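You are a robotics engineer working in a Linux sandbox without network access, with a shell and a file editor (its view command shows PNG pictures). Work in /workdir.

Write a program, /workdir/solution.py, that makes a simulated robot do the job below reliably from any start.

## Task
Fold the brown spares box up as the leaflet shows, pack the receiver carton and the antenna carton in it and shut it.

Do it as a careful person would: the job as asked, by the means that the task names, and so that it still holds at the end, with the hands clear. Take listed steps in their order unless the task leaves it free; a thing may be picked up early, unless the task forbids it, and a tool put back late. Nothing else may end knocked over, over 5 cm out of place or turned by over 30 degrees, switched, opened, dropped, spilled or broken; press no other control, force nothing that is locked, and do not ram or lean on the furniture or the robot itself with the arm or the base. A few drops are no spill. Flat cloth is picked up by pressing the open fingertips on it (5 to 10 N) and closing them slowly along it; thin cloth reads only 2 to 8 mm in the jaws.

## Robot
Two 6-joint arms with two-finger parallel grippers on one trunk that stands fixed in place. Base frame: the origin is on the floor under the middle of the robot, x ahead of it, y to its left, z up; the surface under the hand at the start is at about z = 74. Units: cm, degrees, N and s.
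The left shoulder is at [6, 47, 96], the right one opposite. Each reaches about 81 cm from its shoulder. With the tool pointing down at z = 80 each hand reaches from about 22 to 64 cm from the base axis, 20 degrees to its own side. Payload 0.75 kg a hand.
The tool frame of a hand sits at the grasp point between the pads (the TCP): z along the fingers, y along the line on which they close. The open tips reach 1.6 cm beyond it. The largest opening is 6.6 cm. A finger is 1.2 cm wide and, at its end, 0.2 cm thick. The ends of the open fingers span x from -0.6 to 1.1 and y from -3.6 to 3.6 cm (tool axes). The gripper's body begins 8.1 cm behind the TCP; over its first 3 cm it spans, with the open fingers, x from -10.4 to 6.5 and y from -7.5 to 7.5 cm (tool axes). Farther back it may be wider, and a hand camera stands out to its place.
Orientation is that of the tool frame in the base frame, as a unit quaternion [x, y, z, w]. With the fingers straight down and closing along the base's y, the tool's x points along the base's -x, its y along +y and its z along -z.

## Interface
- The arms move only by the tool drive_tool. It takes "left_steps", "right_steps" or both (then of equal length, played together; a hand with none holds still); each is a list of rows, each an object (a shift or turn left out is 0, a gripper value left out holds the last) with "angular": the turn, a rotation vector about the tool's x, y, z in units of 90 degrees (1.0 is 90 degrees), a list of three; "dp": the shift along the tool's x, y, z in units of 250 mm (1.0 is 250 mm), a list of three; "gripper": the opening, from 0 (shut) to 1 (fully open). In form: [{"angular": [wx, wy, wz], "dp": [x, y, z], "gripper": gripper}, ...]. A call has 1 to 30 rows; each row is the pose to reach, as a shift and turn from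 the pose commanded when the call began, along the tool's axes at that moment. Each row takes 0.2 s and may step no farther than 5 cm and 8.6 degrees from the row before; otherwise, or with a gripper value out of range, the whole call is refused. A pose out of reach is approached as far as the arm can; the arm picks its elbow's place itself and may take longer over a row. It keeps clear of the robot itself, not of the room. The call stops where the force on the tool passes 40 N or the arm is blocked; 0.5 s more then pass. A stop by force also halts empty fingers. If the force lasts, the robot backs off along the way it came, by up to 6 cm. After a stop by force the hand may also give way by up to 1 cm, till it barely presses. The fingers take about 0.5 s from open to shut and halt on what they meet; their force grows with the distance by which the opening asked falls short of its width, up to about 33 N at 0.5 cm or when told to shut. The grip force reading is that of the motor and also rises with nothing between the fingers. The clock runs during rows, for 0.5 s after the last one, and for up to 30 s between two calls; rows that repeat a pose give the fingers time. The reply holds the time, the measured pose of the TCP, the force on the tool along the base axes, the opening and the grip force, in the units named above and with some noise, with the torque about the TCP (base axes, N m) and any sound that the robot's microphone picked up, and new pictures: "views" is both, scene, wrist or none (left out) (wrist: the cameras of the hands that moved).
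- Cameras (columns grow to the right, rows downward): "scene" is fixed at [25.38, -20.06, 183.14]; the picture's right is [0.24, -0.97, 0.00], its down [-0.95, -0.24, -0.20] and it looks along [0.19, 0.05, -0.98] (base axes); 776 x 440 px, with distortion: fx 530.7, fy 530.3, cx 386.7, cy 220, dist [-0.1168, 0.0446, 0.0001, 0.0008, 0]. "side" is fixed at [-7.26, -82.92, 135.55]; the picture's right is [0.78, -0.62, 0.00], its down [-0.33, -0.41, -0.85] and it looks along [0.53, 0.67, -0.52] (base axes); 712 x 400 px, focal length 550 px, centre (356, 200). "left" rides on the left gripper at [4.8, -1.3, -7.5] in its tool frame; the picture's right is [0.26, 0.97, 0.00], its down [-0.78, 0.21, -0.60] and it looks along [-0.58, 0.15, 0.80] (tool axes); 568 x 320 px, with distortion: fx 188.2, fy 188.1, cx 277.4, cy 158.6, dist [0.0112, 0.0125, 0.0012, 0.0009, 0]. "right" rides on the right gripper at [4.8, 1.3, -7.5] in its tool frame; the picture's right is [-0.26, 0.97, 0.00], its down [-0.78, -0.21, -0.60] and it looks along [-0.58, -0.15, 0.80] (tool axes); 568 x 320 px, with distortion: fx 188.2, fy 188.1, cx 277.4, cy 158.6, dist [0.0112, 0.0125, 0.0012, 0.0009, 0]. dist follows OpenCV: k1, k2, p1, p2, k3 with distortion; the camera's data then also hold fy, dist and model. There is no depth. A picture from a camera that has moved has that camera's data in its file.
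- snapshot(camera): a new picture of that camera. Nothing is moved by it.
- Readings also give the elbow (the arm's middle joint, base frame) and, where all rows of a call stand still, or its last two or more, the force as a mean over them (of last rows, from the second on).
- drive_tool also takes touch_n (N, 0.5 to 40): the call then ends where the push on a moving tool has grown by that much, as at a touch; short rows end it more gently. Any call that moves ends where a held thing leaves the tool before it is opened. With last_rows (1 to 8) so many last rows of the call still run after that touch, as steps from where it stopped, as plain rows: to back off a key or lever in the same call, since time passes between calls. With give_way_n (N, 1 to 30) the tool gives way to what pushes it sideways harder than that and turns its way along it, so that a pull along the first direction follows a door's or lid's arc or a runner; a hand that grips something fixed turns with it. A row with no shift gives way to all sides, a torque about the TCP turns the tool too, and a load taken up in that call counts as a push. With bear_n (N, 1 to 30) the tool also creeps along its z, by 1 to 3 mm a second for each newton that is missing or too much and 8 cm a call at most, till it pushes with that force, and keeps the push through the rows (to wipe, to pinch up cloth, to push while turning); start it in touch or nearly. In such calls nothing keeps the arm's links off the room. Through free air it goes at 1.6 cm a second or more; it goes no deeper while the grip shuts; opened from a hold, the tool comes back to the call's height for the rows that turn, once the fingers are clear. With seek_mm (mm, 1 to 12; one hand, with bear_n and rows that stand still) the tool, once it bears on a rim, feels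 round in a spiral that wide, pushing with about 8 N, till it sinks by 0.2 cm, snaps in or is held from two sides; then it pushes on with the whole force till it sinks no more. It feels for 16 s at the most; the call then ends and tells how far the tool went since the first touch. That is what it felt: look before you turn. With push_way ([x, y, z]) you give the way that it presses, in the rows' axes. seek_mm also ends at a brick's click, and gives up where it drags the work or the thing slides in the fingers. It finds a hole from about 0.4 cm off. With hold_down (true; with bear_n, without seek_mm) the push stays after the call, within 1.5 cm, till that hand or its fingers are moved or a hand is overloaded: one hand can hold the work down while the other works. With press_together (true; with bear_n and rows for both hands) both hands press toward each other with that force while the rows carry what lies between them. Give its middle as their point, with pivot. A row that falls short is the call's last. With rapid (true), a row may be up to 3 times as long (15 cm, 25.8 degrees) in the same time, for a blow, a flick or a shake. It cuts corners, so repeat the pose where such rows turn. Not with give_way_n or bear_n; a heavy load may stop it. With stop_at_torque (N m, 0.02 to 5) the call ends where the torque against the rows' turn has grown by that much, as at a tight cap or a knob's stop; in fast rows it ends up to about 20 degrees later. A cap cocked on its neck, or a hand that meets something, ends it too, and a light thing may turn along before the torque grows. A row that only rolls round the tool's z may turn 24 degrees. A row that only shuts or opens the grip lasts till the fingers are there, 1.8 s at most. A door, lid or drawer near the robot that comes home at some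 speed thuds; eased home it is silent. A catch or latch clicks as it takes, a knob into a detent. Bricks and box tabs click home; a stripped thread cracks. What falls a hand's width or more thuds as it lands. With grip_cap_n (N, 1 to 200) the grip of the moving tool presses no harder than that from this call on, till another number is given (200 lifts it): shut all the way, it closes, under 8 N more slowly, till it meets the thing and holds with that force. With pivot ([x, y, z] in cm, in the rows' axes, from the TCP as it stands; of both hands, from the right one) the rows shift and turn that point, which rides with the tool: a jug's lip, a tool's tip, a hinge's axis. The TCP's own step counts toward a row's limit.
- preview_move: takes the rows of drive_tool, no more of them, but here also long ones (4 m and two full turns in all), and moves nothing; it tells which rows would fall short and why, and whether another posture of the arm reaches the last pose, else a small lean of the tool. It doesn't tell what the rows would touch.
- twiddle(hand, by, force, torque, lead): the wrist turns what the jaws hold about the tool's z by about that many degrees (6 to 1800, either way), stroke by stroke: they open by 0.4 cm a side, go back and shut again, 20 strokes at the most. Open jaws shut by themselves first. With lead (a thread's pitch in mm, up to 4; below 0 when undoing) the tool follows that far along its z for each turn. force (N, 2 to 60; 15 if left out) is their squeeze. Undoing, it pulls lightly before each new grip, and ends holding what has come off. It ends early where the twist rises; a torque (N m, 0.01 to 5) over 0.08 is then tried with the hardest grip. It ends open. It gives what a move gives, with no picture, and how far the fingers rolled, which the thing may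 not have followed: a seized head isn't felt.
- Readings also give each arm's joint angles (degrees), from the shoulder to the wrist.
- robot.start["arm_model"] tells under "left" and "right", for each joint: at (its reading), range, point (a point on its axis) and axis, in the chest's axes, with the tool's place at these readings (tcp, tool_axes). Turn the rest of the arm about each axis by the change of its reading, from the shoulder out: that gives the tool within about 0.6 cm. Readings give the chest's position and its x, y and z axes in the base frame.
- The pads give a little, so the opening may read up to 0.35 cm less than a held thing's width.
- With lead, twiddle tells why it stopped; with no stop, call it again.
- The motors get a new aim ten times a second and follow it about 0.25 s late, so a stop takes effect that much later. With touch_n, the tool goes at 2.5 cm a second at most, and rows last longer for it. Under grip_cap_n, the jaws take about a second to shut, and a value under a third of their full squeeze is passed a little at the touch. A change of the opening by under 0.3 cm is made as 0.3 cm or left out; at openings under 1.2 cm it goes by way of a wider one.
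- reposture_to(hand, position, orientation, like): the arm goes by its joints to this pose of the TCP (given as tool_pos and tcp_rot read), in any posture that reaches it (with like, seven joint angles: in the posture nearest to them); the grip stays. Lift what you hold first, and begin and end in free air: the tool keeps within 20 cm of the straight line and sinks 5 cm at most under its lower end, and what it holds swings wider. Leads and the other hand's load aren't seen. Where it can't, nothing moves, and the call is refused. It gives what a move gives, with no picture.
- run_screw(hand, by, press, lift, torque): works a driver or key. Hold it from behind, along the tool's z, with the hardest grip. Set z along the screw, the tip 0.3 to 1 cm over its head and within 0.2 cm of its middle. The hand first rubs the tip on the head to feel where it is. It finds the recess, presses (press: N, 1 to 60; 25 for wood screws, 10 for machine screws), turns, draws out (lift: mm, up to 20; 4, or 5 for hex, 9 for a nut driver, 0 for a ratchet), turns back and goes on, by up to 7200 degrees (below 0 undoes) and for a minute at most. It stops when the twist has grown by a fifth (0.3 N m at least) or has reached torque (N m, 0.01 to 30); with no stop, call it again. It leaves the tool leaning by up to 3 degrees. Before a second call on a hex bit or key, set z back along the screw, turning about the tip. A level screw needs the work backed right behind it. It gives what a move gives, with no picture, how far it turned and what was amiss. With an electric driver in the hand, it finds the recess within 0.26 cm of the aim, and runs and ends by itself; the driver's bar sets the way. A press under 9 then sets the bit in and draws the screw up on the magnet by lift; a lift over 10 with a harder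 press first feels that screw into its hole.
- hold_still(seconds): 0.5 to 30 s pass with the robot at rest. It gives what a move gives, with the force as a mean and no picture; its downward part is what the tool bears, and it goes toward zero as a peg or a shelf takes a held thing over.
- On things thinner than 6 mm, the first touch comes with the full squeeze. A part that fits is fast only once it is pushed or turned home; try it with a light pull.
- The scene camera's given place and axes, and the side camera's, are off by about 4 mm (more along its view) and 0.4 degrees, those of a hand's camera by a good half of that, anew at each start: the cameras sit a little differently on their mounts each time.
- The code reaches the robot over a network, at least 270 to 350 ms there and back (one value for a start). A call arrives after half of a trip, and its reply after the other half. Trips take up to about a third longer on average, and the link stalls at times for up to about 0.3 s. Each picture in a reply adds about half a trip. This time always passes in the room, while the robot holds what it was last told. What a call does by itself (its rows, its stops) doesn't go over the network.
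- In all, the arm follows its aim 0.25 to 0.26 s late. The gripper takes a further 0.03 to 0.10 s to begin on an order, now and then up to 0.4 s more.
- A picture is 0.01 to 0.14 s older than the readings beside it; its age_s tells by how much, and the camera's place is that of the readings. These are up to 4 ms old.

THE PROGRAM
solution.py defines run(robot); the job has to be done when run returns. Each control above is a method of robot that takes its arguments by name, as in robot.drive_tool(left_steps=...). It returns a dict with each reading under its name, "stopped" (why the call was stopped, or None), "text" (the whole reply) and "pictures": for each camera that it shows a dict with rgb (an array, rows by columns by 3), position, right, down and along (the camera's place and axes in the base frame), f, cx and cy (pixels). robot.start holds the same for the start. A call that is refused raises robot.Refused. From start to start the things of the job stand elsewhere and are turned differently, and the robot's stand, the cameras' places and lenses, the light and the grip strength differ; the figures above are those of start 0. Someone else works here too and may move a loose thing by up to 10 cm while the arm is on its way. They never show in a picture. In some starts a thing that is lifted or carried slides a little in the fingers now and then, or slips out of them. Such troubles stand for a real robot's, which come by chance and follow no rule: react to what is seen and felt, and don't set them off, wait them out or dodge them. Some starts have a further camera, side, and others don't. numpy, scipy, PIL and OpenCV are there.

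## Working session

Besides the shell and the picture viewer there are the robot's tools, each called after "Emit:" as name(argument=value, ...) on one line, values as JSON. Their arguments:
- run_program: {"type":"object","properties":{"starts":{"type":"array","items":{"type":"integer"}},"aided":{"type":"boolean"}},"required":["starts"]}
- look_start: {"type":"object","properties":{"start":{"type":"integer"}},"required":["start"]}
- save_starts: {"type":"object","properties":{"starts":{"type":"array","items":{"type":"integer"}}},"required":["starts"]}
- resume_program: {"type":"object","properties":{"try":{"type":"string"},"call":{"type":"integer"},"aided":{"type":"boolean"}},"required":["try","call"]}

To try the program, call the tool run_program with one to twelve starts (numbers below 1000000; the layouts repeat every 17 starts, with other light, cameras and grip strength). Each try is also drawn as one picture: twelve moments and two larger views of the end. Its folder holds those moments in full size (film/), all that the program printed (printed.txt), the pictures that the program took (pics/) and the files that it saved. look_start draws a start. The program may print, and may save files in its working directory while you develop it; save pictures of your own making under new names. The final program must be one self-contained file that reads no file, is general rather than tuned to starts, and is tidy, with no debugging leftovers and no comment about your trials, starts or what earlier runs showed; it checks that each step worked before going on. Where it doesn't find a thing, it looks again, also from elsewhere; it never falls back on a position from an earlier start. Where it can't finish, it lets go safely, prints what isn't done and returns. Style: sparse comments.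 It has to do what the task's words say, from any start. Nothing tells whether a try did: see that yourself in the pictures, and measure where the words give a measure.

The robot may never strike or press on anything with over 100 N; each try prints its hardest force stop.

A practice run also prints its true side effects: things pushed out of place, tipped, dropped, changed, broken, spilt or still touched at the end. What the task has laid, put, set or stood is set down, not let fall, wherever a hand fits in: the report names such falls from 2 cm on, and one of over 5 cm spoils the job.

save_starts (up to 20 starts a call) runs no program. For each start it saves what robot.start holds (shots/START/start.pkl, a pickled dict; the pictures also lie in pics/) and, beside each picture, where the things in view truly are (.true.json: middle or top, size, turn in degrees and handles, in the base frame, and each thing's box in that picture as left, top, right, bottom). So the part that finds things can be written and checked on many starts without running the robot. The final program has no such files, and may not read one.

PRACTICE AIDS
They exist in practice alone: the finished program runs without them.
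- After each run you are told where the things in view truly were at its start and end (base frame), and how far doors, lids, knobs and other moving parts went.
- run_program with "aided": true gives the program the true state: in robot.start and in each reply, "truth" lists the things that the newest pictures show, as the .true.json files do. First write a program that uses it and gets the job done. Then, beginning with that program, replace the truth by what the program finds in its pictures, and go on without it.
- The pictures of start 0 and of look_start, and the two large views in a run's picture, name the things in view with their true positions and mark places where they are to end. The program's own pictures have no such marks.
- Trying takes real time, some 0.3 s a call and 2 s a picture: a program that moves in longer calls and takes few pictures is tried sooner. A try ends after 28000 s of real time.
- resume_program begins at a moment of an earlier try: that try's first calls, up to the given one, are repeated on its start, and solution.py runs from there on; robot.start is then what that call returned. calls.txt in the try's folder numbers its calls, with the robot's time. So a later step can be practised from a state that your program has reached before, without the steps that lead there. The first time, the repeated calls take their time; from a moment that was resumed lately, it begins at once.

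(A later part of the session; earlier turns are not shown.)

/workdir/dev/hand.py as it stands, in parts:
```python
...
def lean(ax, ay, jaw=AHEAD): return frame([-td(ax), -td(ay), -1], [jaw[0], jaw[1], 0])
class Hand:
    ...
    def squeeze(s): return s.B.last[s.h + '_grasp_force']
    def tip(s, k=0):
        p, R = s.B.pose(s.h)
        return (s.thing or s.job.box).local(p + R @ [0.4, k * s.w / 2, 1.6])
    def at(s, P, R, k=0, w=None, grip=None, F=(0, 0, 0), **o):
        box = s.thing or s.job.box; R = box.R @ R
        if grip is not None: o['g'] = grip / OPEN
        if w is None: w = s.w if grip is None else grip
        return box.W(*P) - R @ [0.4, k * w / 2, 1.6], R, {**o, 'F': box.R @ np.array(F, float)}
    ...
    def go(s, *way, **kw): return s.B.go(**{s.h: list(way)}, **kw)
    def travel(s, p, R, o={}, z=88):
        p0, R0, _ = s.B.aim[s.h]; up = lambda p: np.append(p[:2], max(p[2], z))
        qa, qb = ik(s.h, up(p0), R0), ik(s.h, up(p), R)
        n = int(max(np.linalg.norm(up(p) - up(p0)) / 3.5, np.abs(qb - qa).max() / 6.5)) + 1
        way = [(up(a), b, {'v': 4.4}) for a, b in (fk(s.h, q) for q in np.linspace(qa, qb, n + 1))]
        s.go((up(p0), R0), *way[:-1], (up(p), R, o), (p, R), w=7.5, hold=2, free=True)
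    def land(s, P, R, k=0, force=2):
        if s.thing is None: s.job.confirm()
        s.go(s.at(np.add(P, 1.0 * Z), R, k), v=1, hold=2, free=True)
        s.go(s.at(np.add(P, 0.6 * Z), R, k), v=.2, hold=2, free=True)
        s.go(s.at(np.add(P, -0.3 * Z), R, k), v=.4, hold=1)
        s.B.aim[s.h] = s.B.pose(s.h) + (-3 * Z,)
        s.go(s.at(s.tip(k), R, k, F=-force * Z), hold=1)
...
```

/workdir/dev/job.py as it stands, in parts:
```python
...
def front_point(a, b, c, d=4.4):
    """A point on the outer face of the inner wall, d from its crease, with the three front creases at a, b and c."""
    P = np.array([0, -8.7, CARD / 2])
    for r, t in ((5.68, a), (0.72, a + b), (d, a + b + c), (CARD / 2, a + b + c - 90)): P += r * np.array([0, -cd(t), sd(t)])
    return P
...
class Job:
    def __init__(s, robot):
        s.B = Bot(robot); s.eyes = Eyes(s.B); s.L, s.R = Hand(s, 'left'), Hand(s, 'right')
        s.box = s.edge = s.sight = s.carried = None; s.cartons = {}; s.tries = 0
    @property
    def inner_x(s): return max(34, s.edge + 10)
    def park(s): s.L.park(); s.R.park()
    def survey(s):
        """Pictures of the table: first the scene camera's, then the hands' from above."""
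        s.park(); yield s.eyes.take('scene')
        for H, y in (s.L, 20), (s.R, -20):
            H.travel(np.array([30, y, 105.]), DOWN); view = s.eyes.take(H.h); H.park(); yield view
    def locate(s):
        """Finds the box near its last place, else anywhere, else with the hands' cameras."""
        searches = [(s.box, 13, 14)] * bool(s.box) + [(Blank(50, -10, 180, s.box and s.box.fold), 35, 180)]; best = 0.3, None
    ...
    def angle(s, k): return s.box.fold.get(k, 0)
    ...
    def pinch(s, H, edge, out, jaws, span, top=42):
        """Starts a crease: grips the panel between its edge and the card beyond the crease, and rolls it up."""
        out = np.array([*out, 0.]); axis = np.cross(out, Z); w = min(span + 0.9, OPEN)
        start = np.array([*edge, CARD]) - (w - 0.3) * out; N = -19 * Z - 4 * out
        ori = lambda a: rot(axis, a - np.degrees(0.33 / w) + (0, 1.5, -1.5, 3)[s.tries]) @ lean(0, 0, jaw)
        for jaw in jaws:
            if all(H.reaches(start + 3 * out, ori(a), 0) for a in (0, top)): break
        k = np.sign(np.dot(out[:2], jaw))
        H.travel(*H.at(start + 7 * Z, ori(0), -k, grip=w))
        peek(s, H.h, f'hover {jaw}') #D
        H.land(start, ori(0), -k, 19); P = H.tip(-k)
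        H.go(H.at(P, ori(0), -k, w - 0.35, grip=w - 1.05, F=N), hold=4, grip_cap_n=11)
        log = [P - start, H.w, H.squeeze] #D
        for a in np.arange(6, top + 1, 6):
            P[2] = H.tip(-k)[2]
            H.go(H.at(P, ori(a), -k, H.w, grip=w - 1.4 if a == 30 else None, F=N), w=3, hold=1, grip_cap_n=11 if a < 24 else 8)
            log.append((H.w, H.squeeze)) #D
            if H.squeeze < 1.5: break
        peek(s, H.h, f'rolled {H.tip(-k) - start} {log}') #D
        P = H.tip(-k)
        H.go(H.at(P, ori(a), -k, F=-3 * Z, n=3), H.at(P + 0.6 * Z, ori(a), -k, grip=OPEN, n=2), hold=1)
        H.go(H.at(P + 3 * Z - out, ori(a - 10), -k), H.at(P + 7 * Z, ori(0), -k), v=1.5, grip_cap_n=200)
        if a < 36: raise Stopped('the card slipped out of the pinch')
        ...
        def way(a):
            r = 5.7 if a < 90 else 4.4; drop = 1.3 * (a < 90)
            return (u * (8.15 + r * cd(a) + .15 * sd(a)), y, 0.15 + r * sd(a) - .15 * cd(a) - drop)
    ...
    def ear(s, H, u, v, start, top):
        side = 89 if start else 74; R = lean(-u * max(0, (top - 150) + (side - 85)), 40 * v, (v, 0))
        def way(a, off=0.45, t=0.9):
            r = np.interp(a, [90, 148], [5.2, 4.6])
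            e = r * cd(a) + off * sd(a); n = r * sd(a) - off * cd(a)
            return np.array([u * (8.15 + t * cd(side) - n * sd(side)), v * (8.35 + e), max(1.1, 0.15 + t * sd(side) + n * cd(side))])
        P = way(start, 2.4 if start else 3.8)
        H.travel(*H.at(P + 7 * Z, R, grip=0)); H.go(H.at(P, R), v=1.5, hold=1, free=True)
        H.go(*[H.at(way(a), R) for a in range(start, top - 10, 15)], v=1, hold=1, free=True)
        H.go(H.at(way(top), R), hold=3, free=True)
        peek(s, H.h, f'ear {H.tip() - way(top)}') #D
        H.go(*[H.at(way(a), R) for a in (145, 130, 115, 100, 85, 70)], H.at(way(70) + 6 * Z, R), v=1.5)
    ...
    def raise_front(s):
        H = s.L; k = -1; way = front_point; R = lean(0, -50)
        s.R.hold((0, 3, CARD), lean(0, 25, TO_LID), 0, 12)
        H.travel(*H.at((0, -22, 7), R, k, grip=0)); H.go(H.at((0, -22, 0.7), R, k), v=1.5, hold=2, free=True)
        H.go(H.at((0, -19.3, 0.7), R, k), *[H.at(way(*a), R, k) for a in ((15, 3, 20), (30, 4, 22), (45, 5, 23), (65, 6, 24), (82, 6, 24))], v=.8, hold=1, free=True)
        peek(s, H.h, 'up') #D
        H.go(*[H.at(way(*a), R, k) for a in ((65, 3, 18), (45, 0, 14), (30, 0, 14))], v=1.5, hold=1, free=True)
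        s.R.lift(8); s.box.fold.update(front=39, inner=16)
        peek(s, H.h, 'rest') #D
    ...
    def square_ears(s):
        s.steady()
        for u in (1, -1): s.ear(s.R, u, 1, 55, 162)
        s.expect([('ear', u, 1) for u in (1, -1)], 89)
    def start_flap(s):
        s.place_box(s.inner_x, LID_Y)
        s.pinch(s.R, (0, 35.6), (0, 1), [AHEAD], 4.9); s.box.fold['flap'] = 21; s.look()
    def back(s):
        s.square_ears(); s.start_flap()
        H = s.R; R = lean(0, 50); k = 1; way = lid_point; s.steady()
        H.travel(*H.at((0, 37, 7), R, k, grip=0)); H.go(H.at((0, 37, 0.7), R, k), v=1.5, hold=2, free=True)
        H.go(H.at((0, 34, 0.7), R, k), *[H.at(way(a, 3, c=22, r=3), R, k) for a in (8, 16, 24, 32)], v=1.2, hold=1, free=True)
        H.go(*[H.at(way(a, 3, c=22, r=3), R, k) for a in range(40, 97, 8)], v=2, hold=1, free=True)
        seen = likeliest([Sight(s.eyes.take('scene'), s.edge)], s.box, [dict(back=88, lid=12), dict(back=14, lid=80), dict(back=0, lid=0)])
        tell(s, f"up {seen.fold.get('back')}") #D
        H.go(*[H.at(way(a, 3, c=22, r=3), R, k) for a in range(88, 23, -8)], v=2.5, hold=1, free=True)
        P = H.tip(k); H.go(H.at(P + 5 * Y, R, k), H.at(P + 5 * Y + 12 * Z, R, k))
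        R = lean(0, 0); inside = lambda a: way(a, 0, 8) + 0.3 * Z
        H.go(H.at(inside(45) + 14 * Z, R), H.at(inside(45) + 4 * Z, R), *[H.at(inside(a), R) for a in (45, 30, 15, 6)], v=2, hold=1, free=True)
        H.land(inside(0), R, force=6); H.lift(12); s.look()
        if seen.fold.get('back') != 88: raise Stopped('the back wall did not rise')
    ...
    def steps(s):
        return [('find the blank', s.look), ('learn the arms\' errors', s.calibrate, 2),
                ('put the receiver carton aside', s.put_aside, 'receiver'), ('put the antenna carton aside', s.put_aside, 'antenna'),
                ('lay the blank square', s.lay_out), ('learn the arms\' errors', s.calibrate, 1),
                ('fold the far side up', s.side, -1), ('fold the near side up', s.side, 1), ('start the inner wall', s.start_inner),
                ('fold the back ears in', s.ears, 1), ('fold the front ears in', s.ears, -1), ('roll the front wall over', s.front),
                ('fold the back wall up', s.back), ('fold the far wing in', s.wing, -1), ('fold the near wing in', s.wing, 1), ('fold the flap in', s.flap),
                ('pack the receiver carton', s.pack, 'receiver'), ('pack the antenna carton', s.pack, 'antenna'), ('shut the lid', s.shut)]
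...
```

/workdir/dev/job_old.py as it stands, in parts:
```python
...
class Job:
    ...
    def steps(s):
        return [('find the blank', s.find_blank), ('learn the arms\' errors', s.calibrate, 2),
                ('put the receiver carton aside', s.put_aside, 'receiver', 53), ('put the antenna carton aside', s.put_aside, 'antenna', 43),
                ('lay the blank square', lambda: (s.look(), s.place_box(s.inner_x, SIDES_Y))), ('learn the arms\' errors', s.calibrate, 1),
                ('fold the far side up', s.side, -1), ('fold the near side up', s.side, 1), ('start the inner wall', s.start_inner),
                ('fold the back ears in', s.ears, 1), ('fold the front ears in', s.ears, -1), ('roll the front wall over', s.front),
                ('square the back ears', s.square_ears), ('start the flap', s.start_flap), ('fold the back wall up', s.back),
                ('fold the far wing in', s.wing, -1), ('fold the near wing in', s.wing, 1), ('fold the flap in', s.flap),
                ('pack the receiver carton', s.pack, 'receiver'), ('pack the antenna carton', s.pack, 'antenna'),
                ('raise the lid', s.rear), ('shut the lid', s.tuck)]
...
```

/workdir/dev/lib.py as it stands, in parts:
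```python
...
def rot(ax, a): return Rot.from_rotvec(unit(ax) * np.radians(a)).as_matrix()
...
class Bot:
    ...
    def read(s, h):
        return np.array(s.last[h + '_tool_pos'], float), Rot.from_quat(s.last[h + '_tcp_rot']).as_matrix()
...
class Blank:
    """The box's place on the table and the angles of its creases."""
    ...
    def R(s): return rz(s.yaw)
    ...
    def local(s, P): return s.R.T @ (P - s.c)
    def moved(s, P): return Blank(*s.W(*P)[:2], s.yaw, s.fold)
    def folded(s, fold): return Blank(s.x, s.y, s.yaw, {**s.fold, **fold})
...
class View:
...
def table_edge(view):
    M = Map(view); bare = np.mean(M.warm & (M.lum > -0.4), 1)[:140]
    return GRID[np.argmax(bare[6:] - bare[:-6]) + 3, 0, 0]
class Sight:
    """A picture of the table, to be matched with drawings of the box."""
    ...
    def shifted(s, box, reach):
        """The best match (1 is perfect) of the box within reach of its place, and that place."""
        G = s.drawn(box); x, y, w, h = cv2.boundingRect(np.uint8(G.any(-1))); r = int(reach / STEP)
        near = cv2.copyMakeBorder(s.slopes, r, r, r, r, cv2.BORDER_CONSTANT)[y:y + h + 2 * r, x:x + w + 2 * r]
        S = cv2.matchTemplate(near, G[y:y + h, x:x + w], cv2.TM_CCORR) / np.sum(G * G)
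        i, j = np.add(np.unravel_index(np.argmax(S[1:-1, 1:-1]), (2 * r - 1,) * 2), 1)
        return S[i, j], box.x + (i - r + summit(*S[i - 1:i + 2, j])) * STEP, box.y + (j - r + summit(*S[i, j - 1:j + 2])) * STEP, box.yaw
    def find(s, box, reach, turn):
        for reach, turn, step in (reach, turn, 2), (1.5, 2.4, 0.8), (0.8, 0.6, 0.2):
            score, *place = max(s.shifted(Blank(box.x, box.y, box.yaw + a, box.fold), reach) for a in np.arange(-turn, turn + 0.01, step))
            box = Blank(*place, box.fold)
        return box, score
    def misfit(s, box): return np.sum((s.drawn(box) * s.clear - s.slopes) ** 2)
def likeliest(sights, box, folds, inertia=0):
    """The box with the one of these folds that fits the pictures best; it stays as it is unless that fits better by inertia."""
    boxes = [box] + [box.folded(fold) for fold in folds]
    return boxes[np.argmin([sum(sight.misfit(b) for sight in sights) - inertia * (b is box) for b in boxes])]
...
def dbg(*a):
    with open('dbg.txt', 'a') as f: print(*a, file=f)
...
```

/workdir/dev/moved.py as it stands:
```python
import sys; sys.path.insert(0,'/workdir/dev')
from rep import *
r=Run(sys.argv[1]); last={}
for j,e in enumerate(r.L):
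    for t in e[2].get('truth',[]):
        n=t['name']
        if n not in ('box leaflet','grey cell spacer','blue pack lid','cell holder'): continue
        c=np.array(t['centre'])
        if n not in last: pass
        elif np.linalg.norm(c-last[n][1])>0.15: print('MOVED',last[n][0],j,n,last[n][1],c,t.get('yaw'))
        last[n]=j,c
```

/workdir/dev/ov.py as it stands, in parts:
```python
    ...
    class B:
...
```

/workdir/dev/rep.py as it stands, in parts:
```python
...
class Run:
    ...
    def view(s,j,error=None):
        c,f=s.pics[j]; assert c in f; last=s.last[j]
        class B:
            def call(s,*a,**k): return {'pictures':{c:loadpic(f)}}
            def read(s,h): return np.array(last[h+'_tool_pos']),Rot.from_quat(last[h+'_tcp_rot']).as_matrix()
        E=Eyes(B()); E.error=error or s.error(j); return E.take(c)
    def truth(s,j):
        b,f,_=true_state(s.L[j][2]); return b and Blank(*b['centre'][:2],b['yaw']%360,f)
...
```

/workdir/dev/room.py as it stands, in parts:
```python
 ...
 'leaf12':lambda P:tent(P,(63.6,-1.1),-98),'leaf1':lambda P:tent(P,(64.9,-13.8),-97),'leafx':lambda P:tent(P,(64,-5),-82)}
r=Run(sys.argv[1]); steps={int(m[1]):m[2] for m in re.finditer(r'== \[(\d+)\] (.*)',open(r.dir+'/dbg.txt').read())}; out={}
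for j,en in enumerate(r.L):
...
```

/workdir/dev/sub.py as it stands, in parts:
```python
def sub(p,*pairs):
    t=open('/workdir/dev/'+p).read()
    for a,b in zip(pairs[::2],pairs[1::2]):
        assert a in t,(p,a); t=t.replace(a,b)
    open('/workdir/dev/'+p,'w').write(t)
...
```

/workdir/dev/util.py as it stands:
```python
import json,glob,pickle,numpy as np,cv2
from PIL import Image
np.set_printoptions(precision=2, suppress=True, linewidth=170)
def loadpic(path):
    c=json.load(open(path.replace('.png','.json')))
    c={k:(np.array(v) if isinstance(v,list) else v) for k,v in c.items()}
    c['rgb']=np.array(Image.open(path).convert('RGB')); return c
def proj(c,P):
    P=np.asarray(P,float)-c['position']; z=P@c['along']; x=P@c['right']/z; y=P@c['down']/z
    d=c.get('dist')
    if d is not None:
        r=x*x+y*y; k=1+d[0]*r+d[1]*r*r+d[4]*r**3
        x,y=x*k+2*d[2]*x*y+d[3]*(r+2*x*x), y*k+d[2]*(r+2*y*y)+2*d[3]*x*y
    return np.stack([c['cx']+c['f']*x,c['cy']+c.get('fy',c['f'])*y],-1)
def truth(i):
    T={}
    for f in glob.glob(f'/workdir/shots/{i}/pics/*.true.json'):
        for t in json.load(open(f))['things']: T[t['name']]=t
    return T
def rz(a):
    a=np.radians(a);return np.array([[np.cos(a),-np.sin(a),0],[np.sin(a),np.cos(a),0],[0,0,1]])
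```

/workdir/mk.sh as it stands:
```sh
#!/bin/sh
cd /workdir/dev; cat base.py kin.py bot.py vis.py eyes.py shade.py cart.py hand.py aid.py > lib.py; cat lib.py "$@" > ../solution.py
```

View /workdir/a.png

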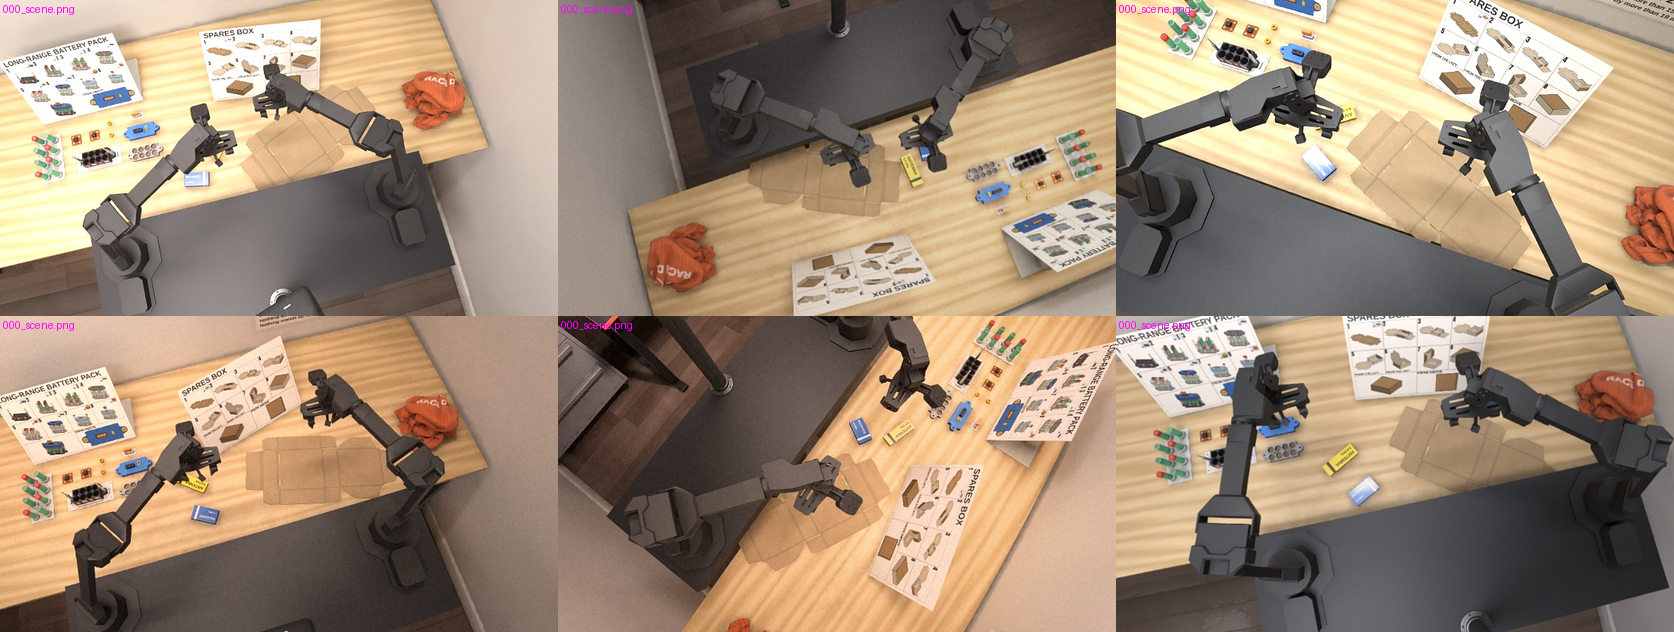

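```bash
cd /workdir; cat dev/sub.py; python3 - <<'E'
import sys; sys.path.insert(0,'/workdir/dev')
from sub import *
f='/workdir/dev/job.py'
s=open(f).read()
def rep(a,b):
    global s
    assert s.count(a)==1,(a,s.count(a)); s=s.replace(a,b)
rep("ori = lambda a: rot(axis, a - np.degrees(0.33 / w) + (0, 1.5, -1.5, 3)[s.tries]) @ lean(0, 0, jaw)",
    "level = -np.degrees(0.33 / w) - 0.5 * s.tries; ori = lambda a: rot(axis, level + a) @ lean(0, 0, jaw)")
rep("""        H.land(start, ori(0), -k, 19); P = H.tip(-k)
""","""        H.land(start, ori(0), -k, 19); P = H.tip(-k)
        T = [] #D
        for _ in range(6):
            T.append(H.torque @ axis) #D
            if H.torque @ axis < -0.3: break
            level += 0.6; H.go(H.at(P, ori(0), -k, F=-19 * Z), hold=1); P[2] = H.tip(-k)[2]
""")
rep("log = [P - start, H.w, H.squeeze] #D","log = [P - start, H.w, H.squeeze]; dbg('  torque', np.array(T)) #D")
rep("""        P = way(start, 2.4 if start else 3.8)
        H.travel(*H.at(P + 7 * Z, R, grip=0)); H.go(H.at(P, R), v=1.5, hold=1, free=True)
        H.go(*[H.at(way(a), R) for a in range(start, top - 10, 15)], v=1, hold=1, free=True)
""","""        P = way(start, 2.6); first = lean(-12 * u, 40 * v, (v, 0))
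        H.travel(*H.at(P - 7 * first[:, 2], first, grip=0)); H.go(H.at(P, first), v=1.5, hold=1, free=True)
        H.go(*[H.at(way(a), R if a else first) for a in range(start, top - 10, 15)], v=1, hold=1, free=True)
""")
rep("H = s.L; k = -1; way = front_point; R = lean(0, -50)","H = s.L; k = -1; way = lambda *angles: front_point(*angles) + 2 * X; R = lean(0, -50)")
rep("H.travel(*H.at((0, -22, 7), R, k, grip=0)); H.go(H.at((0, -22, 0.7), R, k), v=1.5, hold=2, free=True)\n        H.go(H.at((0, -19.3, 0.7), R, k)","H.travel(*H.at((2, -22, 7), R, k, grip=0)); H.go(H.at((2, -22, 0.7), R, k), v=1.5, hold=2, free=True)\n        H.go(H.at((2, -19.3, 0.7), R, k)")
rep("""        s.square_ears(); s.start_flap()
        H = s.R; R = lean(0, 50); k = 1""","""        if s.tries: s.square_ears()
        if s.angle('flap') < 10 or s.tries > 1: s.start_flap()
        H = s.R; R = lean(0, 50); k = 1""")
rep("""                ('fold the back wall up', s.back), ""","""                ('square the back ears', s.square_ears), ('start the flap', s.start_flap),
                ('fold the back wall up', s.back), """)
s=s.replace("        if s.angle('flap') < 10 or s.tries > 1: s.start_flap()\n        H = s.R; R = lean(0, 50)","        if s.tries > 1: s.start_flap()\n        H = s.R; R = lean(0, 50)")
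open(f,'w').write(s)
f='/workdir/dev/hand.py'; s=open(f).read()
rep("""    def tip(s, k=0):""","""    @property
    def torque(s): return s.job.box.R.T @ s.B.last[s.h + '_ft_torque']
    def tip(s, k=0):""")
open(f,'w').write(s)
E
./mk.sh job.py; cat dev/t4.py; cat dev/fl.py; cat dev/fo.py
```

```text
def sub(p,*pairs):
    t=open('/workdir/dev/'+p).read()
    for a,b in zip(pairs[::2],pairs[1::2]):
        assert a in t,(p,a); t=t.replace(a,b)
    open('/workdir/dev/'+p,'w').write(t)
def redo(p,name,text):
    import re
    t=open('/workdir/dev/'+p).read(); ind=re.match(' *',text)[0]
    m=re.search(r'^%sdef %s\(.*?(?=^ {0,%d}\S|\Z)'%(ind,name,len(ind)),t,re.S|re.M); assert m,name
    open('/workdir/dev/'+p,'w').write(t[:m.start()]+text+t[m.end():])
from data import *
exec(open('shade.py').read())
TRAY={('side',1):89,('side',-1):89,'front':90,'top':88,'inner':92,('ear',1,-1):90,('ear',-1,-1):90,('ear',1,1):90,('ear',-1,1):90,('wing',1):90,('wing',-1):90,'flap':55}
for n,js,e,ref in (('050',(484,488,699,701,705,714,717,719,722,726,732),28.75,(.31,-.24,-.18)),('044',(534,538,542,544,546,548,552,556,561),23.5,(-.16,-.08,.15)),('043',(522,527,548,552,561),23.5,(-.16,-.08,.15))):
  for tag,v,b,_ in looks(n,{**TRAY,'back':90},True):
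    j=int(tag.split('/')[1])
    if j not in js: continue
    S=Sight(v,e); f=Blank(b.x+.8,b.y+.6,b.yaw+1,b.fold)
    for _ in range(2):
        f,sc=S.find(f,2,2)
        if j in (484,488,701,732,522,527,699) or tag=='043/561': C=[dict(back=a,lid=c) for a in range(0,91,10) for c in range(0,61,10)]
        else: C=[dict(lid=a,flap=c) for a in range(50,96,3) for c in (35,55,75,95)]
        m=np.array([S.misfit(Blank(f.x,f.y,f.yaw,{**f.fold,**c})) for c in C]); f.fold.update(C[m.argmin()])
    o=[round(m[[c.get('flap')==k for c in C]].min()-m.min()) for k in (35,55,75,95)] if 'flap' in C[0] else ''
    print(tag,np.array([f.x-b.x,f.y-b.y,f.yaw-b.yaw])-ref,f'{sc:.2f}',C[m.argmin()],{k:round(b.fold.get(k,0)) for k in C[0]},o)
import sys,glob; sys.path.insert(0,'/workdir/dev')
from lib import *
L=pickle.load(open(sorted(glob.glob('/workdir/runs/%s*/log.pkl'%sys.argv[1]))[0],'rb'))
h=sys.argv[2]; a,b=int(sys.argv[3]),int(sys.argv[4])
for i,(n,ar,r,cmd,aim,dq) in enumerate(L):
    if not a<=i<=b or h+'_tool_pos' not in r or n=='snapshot': continue
    q=ik(h,np.array(r[h+'_tool_pos']),Rot.from_quat(r[h+'_tcp_rot']).as_matrix()); p,R=true_pose(h,q,np.append(dq[h],[0,0,0])[:9]); w=r[h+'_grip_width']
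    t=[p+R@[.4,k*w/2,1.6]-[0,0,74] for k in (-1,1)]
    print(i,'tips',*t,'err',p-aim[h][0],np.round(rvec(R@aim[h][1].T),1),'F',np.round(r.get(h+'_mean force',r[h+'_wrist_force'])),'ask',np.round(aim[h][2]),'w',w,r[h+'_grasp_force'],(r['stopped'] or '')[:200])
import sys; sys.path.insert(0,'/workdir/dev')
from ov import *
def show(v,box,reach=3,s=4):
    edges=box.outline(v.p); P,T,N=box.place(edges); uv,n,ok=v.find_edges(P,T,N,reach); q=v.project(P)
    c=np.int32(v.project(box.W(0,6,0))); x0,y0=max(c[0]-120,0),max(c[1]-110,0)
    im=cv2.resize(v.rgb[y0:y0+220,x0:x0+240].astype(np.uint8),None,fx=s,fy=s,interpolation=cv2.INTER_CUBIC)
    for a,b,o in zip(q,uv,ok):
        cv2.circle(im,tuple(np.int32((a-[x0,y0]+.5)*s-.5)),2,(255,0,255),-1)
        if o: cv2.circle(im,tuple(np.int32((b-[x0,y0]+.5)*s-.5)),1,(0,255,0),-1)
    return im
if __name__=='__main__':
    L,pics=load(sys.argv[1]); v,box,(b,f,_)=view(L,pics,int(sys.argv[2])); print(vars(box))
    t=Blank(*b['centre'][:2],b['yaw'],box.fold)
    cv2.imwrite('/workdir/a.png',np.hstack([show(v,box),show(v,t)])[...,::-1])
```

```bash
cd /workdir; cat > dev/checks.py <<'E'
import sys; sys.path.insert(0,'/workdir/dev')
from rep import *
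for n in sys.argv[1:]:
    r=Run(n); C=[]
    for l in open(r.dir+'/dbg.txt'):
        m=re.match(r'\s*\[(\d+)\] (watch|up \d+|flap|confirm)',l)
        if not m: continue
        j=int(m[1]); edge=r.states[max([k for k in r.states if k<=j] or [min(r.states)])][6]; b=r.box(j); t=r.truth(j)
        if m[2]=='flap':
            j0=max(k for k in r.pics if k<j and r.pics[k][0]=='right'); S=Sight(r.view(j0),edge)
            f=np.array([[S.misfit(b.moved(d*Y).folded({'flap':a})) for d in (-.4,0,.4)] for a in (0,20,45,50,55)]).min(1); print(n,j,'flap',np.int32(f-f.min())); continue
        S=Sight(r.view(j),edge)
        if m[2]=='watch':
            first=b.fold['lid']<70; lids,flaps=(range(58,76,3),[55]) if first else (range(68,90,4),[90,55,35])
            box=b.folded(dict(back=90,lid=np.mean(lids),flap=flaps[0])); mg=min(S.misfit(box.folded(dict(back=a,lid=c))) for a in (10,30,50) for c in (5,20,40))-S.misfit(box)
            for _ in range(2): box,sc=S.find(box,2,2); box=likeliest([S],box,[dict(lid=a,flap=c) for a in lids for c in flaps])
            f=np.array([min(S.misfit(box.folded(dict(lid=a,flap=c))) for a in lids) for c in flaps])
            print(n,j,'watch',int(mg),f'{sc:.2f}',box.fold['lid'],t and t.fold.get('lid'),np.int32(f-f.min()),box.local(t.c)[:2],b.local(t.c)[:2])
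        elif m[2][:2]=='up':
            f=np.array([S.misfit(b.folded(d)) for d in [dict(back=88,lid=12),dict(back=14,lid=80),dict(back=0,lid=0)]]); print(n,j,'up',np.int32(f-f.min()))
        else:
            a=S.shifted(b,.75)[0]; C.append((a,S.find(b,12,6)[1]-a,min(S.find(b.moved(d),12,6)[1]-S.shifted(b.moved(d),.75)[0] for d in (2*X,2*Y))))
    if C: print(n,'confirm score',np.min(C,0)[0],'false',np.max(C,0)[1],'2cm',np.percentile(np.array(C)[:,2],[0,20,50]))
E
(python3 dev/checks.py 058 061 & python3 dev/checks.py 062_start18 062_start23; wait) 2>&1 | tail -30
```

```text
Traceback (most recent call last):
  File "/workdir/dev/checks.py", line 8, in <module>
    j=int(m[1]); edge=r.states[max([k for k in r.states if k<=j] or [min(r.states)])][6]; b=r.box(j); t=r.truth(j)
                                                                                            ~~~~~^^^
  File "/workdir/dev/rep.py", line 25, in box
    k=max(i for i in range(j+1) if 'box' in s.L[i][2]); return Blank(**s.L[k][2]['box'])
ValueError: max() iterable argument is empty
062_start18 533 up [  0 420 297]
062_start18 728 flap [110 192  86  23   0]
062_start18 790 watch 607 0.63 64 64.1 [0] [-0.02  0.18] [0.02 0.09]
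062_start18 800 watch 682 0.68 78.0 79.1 [ 0 53 52] [0.02 0.09] [-0.03  0.09]
062_start18 confirm score 0.48528075 false 0.02785778 2cm [0.17 0.23 0.3 ]
062_start23 634 up [  0 351 431]
062_start23 772 flap [ 96 168  65   7   0]
062_start23 834 watch 582 0.62 61 62.7 [0] [0.2 0.4] [0.13 0.41]
062_start23 844 watch 571 0.66 80 77.9 [ 0 65 44] [0.1  0.36] [0.08 0.37]
062_start23 confirm score 0.37541607 false 0.20671692 2cm [0.18 0.23 0.35]
```

```bash
cd /workdir; cat > dev/x7.py <<'E'
import sys; sys.path.insert(0,'/workdir/dev')
from rep import *
import json
from multiprocessing import Pool
def one(s):
    f=glob.glob(f'/workdir/shots/{s}/pics/*scene.png')[0]; v=View(loadpic(f)); e=table_edge(v)
    b,sc=Sight(v,e).find(Blank(50,-10,180),35,180)
    return s,e,round(b.x,1),round(b.y,1),round(b.yaw%360),round(float(sc),2)
if __name__=='__main__':
    with Pool(2) as P:
        for r in P.map(one,range(17)): print(*r,end=' | ')
E
python3 dev/x7.py
```

```text
0 29.0 45.4 -20.4 205 0.71 | 1 20.25 32.1 -17.2 202 0.53 | 2 22.75 46.9 -13.6 196 0.53 | 3 20.0 38.5 -23.2 170 0.48 | 4 23.25 46.8 -32.2 165 0.79 | 5 29.25 49.5 -15.4 179 0.63 | 6 18.25 40.4 -3.0 145 0.46 | 7 22.5 45.6 -12.1 185 0.59 | 8 18.75 34.8 -14.0 196 0.76 | 9 18.75 33.5 -16.9 155 0.68 | 10 22.5 39.8 1.6 164 0.63 | 11 18.75 39.8 -21.1 168 0.77 | 12 18.75 33.1 -8.5 145 0.72 | 13 29.75 43.3 -11.3 151 0.75 | 14 19.5 34.9 -10.4 158 0.6 | 15 20.75 39.8 -29.0 166 0.77 | 16 18.25 35.2 -12.0 153 0.68 | 
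```

Emit:
run_program(starts=[26], aided=true)

```text
start 26: the program ran to its end; ended at 1693 s after 719 calls; force stops 0; side effects: none; picture: runs/063_start26/film.png
truly, at the start (base frame, cm): brown spares box middle [33.4, -16.7, 74.1], turned 155.0 degrees; receiver carton middle [33.4, 16.0, 74.8], turned -8.0 degrees; brown spares box inside top [33.3, -16.9, 74.3], turned 155.0 degrees; antenna carton middle [39.6, 7.6, 74.8], turned 2.0 degrees; brown spares box inner wall middle [41.1, -0.6, 74.1], turned to -0.0 degrees (shut 90.0, open 0.0); brown spares box right front ear middle [28.3, -1.9, 74.1], turned to -0.0 degrees (shut 90.0, open 0.0); brown spares box wall top middle [39.7, -3.4, 74.1], turned to -0.0 degrees (shut 90.0, open 0.0); brown spares box left back ear middle [38.5, -31.6, 74.1], turned to 0.0 degrees (shut 90.0, open 0.0); brown spares box front wall middle [38.3, -6.3, 74.1], turned to -0.0 degrees (shut 90.0, open 0.0); brown spares box left side middle [43.4, -21.5, 74.1], turned to -0.0 degrees (shut 90.0, open 0.0); brown spares box back wall middle [28.5, -27.2, 74.1], turned to -0.0 degrees (shut 90.0, open 0.0); brown spares box left lid wing middle [32.6, -41.7, 74.1], turned to 0.0 degrees (shut 90.0, open 0.0); box leaflet middle [68.1, -24.7, 87.3], turned -95.0 degrees; brown spares box right side middle [23.4, -12.0, 74.1], turned to -0.0 degrees (shut 90.0, open 0.0); brown spares box left front ear middle [48.2, -11.3, 74.1], turned to -0.0 degrees (shut 90.0, open 0.0); brown spares box lid middle [23.7, -37.1, 74.1], turned to -0.0 degrees (shut 90.0, open 0.0)
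truly, at the end (base frame, cm): brown spares box middle [39.5, 9.6, 74.1], turned 177.0 degrees; receiver carton middle [39.1, 6.3, 75.1], turned -2.0 degrees; brown spares box inside top [39.5, 9.4, 74.3], turned 177.0 degrees; antenna carton middle [39.2, 12.4, 75.1], turned -3.0 degrees; brown spares box wall top middle [39.9, 18.0, 79.9], turned to 90.2 degrees (shut 90.0, open 0.0); brown spares box right front ear middle [34.6, 18.2, 77.0], turned to 89.6 degrees (shut 90.0, open 0.0); grey cell spacer middle [49.0, 33.5, 75.0], turned -90.0 degrees; cell holder middle [51.0, 52.0, 79.4], turned -90.0 degrees; brown spares box front wall middle [39.9, 18.3, 77.0], turned to 89.5 degrees (shut 90.0, open 0.0); brown spares box inner wall middle [39.9, 17.6, 77.0], turned to 89.1 degrees (shut 90.0, open 0.0); brown spares box lid flap middle [39.8, 17.1, 77.2], turned to 86.8 degrees (shut 90.0, open 0.0); brown spares box left front ear middle [45.1, 17.7, 77.0], turned to 89.6 degrees (shut 90.0, open 0.0); brown spares box right side middle [31.3, 10.0, 77.0], turned to 89.4 degrees (shut 90.0, open 0.0); brown spares box right lid wing middle [31.7, 9.6, 77.5], turned to 89.5 degrees (shut 90.0, open 0.0); blue pack lid middle [57.7, 33.5, 75.7], turned -90.0 degrees; lithium cell middle [48.5, 68.7, 77.9], turned 90.0 degrees
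truly, parts that move: brown spares box inner wall turns from 90 (shut) to 0 (open) degrees: -0 at the start, -0 to 107 on the way, 89.1 at the end; brown spares box right front ear turns from 90 (shut) to 0 (open) degrees: -0 at the start, -3 to 147.8 on the way, 89.6 at the end; brown spares box wall top turns from 90 (shut) to 0 (open) degrees: -0 at the start, -0.1 to 97.7 on the way, 90.2 at the end; brown spares box left back ear turns from 90 (shut) to 0 (open) degrees: 0 at the start, -2.8 to 159.3 on the way, 89.5 at the end; brown spares box front wall turns from 90 (shut) to 0 (open) degrees: -0 at the start, -0.2 to 90.5 on the way, 89.5 at the end; brown spares box left side turns from 90 (shut) to 0 (open) degrees: -0 at the start, -0 to 134.6 on the way, 89.4 at the end; brown spares box back wall turns from 90 (shut) to 0 (open) degrees: -0 at the start, -0.2 to 90.4 on the way, 87.8 at the end; brown spares box left lid wing turns from 90 (shut) to 0 (open) degrees: 0 at the start, 0 to 165.2 on the way, 90.9 at the end
```

```bash
cd /workdir; python3 dev/brief.py 063 | cut -c1-200 | grep -v "look 0.[6-9][0-9] *\(([-0-9.,]*)\)\? *$"; grep torque runs/063*/dbg.txt | tr '\n' ' '; python3 dev/moved.py 063; python3 dev/room.py 063 0.5
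```

```text
#### /workdir/runs/063_start26
== [0] find the blank
[3] look 0.86 (33.4,-16.7,155) d(0.1,0.4,1) 
== [3] learn the arms' errors
[29] look 0.86 (33.4,-16.7,155) d(0.1,0.4,0) 
calibrated [190, 90, 89, 100, 41, 56, 29, 46, 102, 123, 120] 0.89 [-0.77  0.09 -0.02  3.08  0.63 -5.85  0.22  0.45 -0.05] [-0.27 -0.02  0.01  0.77  2.18 -1.69  0.64 -0.15  0.01]
  edge 19.25 dense [-0.11 -0.1   0.  ]
[30] calibrated 
== [30] put the receiver carton aside
[31] scene receiver 33.0 16.0 174 0.86
[33] hover receiver 33.8 16.0 171 0.84 ([33.4, 16.0, 74.8], 172.0)
== [47] put the antenna carton aside
[49] scene antenna 39.5 7.8 0 0.67
[51] hover antenna 39.8 7.5 3 0.80 ([39.6, 7.6, 74.8], 2.0)
== [65] lay the blank square
== [108] learn the arms' errors
calibrated [244, 108, 133, 98, 97, 81, 89, 83, 108, 76, 49, 111, 68, 98, 98, 79, 116, 111, 164] 0.88 [-0.96  0.18 -0.04  3.08  0.71 -5.98  0.15  0.36  0.12] [-0.38  0.07 -0.11  0.78  2.32 -1
  edge 19.0 dense [ 0.03 -0.09  0.  ]
[150] calibrated 
== [150] fold the far side up
  torque [ 0.31 -0.82]
167 rolled -0.43 0.12 0.11 6.41 8.1 6.39 9.3, 6.36 9.3, 6.31 9.3, 6.24 7.3, 6.19 5.3, 5.88 5.6, 5.54 5.2 SF=44
[184] mid [-0.98 0.35 0.05] SF=91
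[190] over [ 0.26 -0.12 0.2 ] SF=135
[196] look 0.86 SF:80 (33.7,-8.1,175) 
== [196] fold the near side up
[240] hover (1, 0) SF=78
  torque [ 0.61 -0.72]
255 rolled 0.07 0.04 0.09 6.1 8.8 6.07 9.1, 6.05 8.6, 6.02 8.9, 5.97 7.2, 5.93 5.8, 5.83 8.2, 5.76 6.8 SN=46
[273] mid [ 0.6 0.1 -0.01] SN=95
[279] over [-0.32 -0.07 0.01] SN=136 ENf=-3 ENb=-3
[285] look 0.83 SN:70 (39.2,-8.1,178) 
== [285] start the inner wall
[298] hover (0, -1) SN=79
  torque [ 0.79 -0.54]
313 rolled 0.09 -0.21 0.06 6.02 9.7 6.02 9.3, 5.98 9.8, 5.97 8.5, 5.93 8.1, 5.9 6.9, 5.87 5.5, 5.71 5.8 top=10 inn=36
[317] look 0.76 inn=14
== [317] fold the back ears in
[329] ear [-0.01 0.06 -0.12] SN=74 ENb=147
[335] ear [ 0.49 -0.4 -0.13] ENb=80 EFb=144
[341] look 0.73 ENb:79 EFb:79 (38.8,0.4,178) 
== [341] fold the front ears in
[353] ear [0.02 0.1 0.07] ENf=148 EFb=78
[359] ear [ 0.06 -0.14 -0.06] ENf=82 EFf=145
[364] look 0.77 ENf:79 EFf:79 (39.1,0.5,179) 
== [364] roll the front wall over
[376] up ENf=87 EFf=87 fro=81 top=8 inn=26
[379] rest (39.3,0.8,179) d(-0.3,-0.4,0) ENf=82 EFf=79 fro=39 inn=16
[383] above [-0.08 4.06 7.68] (39.3,0.8,179) d(-0.3,-0.4,0) 
[386] braced [-0.3 4.21 4.09] 2.35 0.1 (39.3,0.8,179) d(-0.3,-0.4,0) SN=92 SF=89 ENf=88 EFf=85 fro=34
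[389] up (39.3,0.8,179) d(-0.3,-0.4,0) t1 ENf=90 EFf=90 fro=90 top=10 inn=27
  left the tool
  left the tool
[398] rolled [-4.46 0.05 0.57] 4.15 1.2 (39.4,0.5,178) d(-0.5,-0.1,-1) SN=90 ENb=78 top=98 inn=38
  left the tool
[407] shut 1.8 [-3.88 -7.98 2.17] 25.1 EFb=74 top=84 inn=82
[415] landed [ 4.7 -8.23 6.24] [-3.93 -8.75 2.22] SN=88 SF=88 top=73 inn=107
  [417] NOTE ['heard: click, click']
[418] pressed [ 4.71 -8.15 6. ] [2.2, 7.3, 18.8] [-3.71 -8.78 0.95] [-0.4, -1.3, 8.4] 6.2 top=90 inn=90
[427] open 5.0 [-4.05 -6.96 1.49] 0.1 
[430] look 0.97 fro:90 (39.1,0.4,179) 
== [430] square the back ears
[442] ear [-0.05 0.21 -0.28] ENb=166
[448] ear [ 0.2 -0.18 0.04] ENb=92 EFb=159
[454] look 1.00 ENb:89 EFb:89 (39.0,0.5,179) 
== [454] start the flap
[468] hover (0, -1) EFb=87
  torque [ 0.61 -0.65]
483 rolled 0.1 0.06 0.05 5.3 9.3 5.29 9.7, 5.25 8.5, 5.2 8.9, 5.17 7.5, 5.12 5.9, 5.02 8.0, 4.96 5.9 fla=46
[487] look 0.89 fla=21
== [487] fold the back wall up
[498] up 88 bac=89 lid=11 fla=26
[510] look 0.90 fla=22
== [510] fold the far wing in
  torque [ 0.55 -0.52]
528 rolled -0.01 0.15 0.07 5.66 9.2 5.63 9.6, 5.61 8.6, 5.54 9.2, 5.51 7.9, 5.42 5.6, 5.1 5.3, 4.44 0.0 WF=17
[548] over [ 0.11 0.15 -0.22] (34.8,7.9,179) d(-0.4,0.2,-1) WF=165
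[555] look 0.92 WF:91 (34.8,7.9,179) 
== [555] fold the near wing in
[570] hover (1, 0) bac=2 lid=-2 WF=91
  torque [ 0.53 -0.57]
585 rolled 0.06 -0.04 0.08 5.2 8.3 5.19 9.5, 5.17 8.7, 5.12 12.8, 5.08 5.2, 5.03 5.1, 4.98 6.8, 4.93 6.1 WN=46
[606] over [-0.11 -0.07 -0.03] WN=162
[614] look 0.91 WN:91 (39.0,8.9,177) d(-0.4,-0.1,-1) 
== [614] fold the flap in
[629] over [-0.29 0.08 0.03] (39.0,8.9,177) d(-0.4,-0.1,-1) WN=90 fla=104
[638] look 0.94 fla=56
[638] flap 55 [114 207 70 31 0] 
== [638] pack the receiver carton
[640] hover receiver 29.8 53.0 0 0.83 ([29.6, 52.8, 74.8], 1.0)
  carton [0.07 3.17 0.  ] 177 0.8490215 (([-0.03,  3.22,  1.1 ]), (-178.8), 0)
== [657] pack the antenna carton
[659] hover antenna 29.5 43.0 0 0.79 ([29.4, 43.0, 74.8], 179.0)
  carton [ 0.19 -3.09  0.  ] 177 0.531153 (([ 0.23, -2.88,  1.1 ]), (-179.8), 0)
== [676] shut the lid
[687] up bac=90 lid=14 fla=67
[689] rest fla=56
[692] up 
[694] bent EFb=90 lid=32
[700] watch 61 55 lid=60 fla=50
[703] horn [-0.11 -7.63 6.49] (39.2,9.4,177) d(-0.4,-0.0,-0) lid=66 fla=104
[705] in [-0.24 -7.33 5.41] (39.4,9.6,177) d(-0.6,-0.2,-0) lid=70 fla=109
[707] in [-0.21 -7.34 5.29] (39.5,9.6,177) d(-0.7,-0.3,-0) lid=72
[710] watch 80 90 bac=88 lid=82 fla=94
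[713] shut [ 0.2 -6.31 5.95] lid=92 fla=87
[719] look 0.98 bac:90 lid:90 (39.5,9.6,177) 
  torque [ 0.31 -0.82]   torque [ 0.61 -0.72]   torque [ 0.79 -0.54]   torque [ 0.61 -0.65]   torque [ 0.55 -0.52]   torque [ 0.53 -0.57] fold the back ears in r rail leaf12 -0.4 at 332 [332]
fold the back ears in r finger leaf12 -0.4 at 332 [332]
fold the front ears in l finger leafx -1.1 at 356 [356, 357]
roll the front wall over l rail spacer -0.3 at 373 [373, 374]
roll the front wall over l dummy leafx 0.3 at 392 [391, 392]
```

```bash
cd /workdir; ls -l --time-style=full-iso runs/063_start26 | head -12; python3 - <<'E'
import sys; sys.path.insert(0,'/workdir/dev')
from sub import *
sub('job.py','front_point(*angles) + 2 * X','front_point(*angles) + 3 * X','(2, -22,','(3, -22,','(2, -19.3,','(3, -19.3,')
E
./mk.sh job.py; ls -l --time-style=full-iso dev/x7.py
```

```text
total 5520
-rw-r--r-- 1 agent agent   16395 1970-01-01 00:00:00.000000000 +0000 calls.txt
-rw-r--r-- 1 agent agent   11759 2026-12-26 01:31:44.180755945 +0000 dbg.txt
drwxr-xr-x 2 agent agent    4096 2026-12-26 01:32:51.464758025 +0000 film
-rw-r--r-- 1 agent agent 1321136 1970-01-01 00:00:00.000000000 +0000 film.png
-rw-r--r-- 1 agent agent 4211890 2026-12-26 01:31:44.244755947 +0000 log.pkl
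drwxr-xr-x 2 agent agent   12288 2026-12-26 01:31:42.436674149 +0000 pics
-rw-r--r-- 1 agent agent       0 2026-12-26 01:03:37.187464152 +0000 printed.txt
-rw-r--r-- 1 agent agent   62661 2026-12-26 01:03:36.822745516 +0000 solution.py
-rw-r--r-- 1 agent agent 451 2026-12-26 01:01:30.465362347 +0000 dev/x7.py
```

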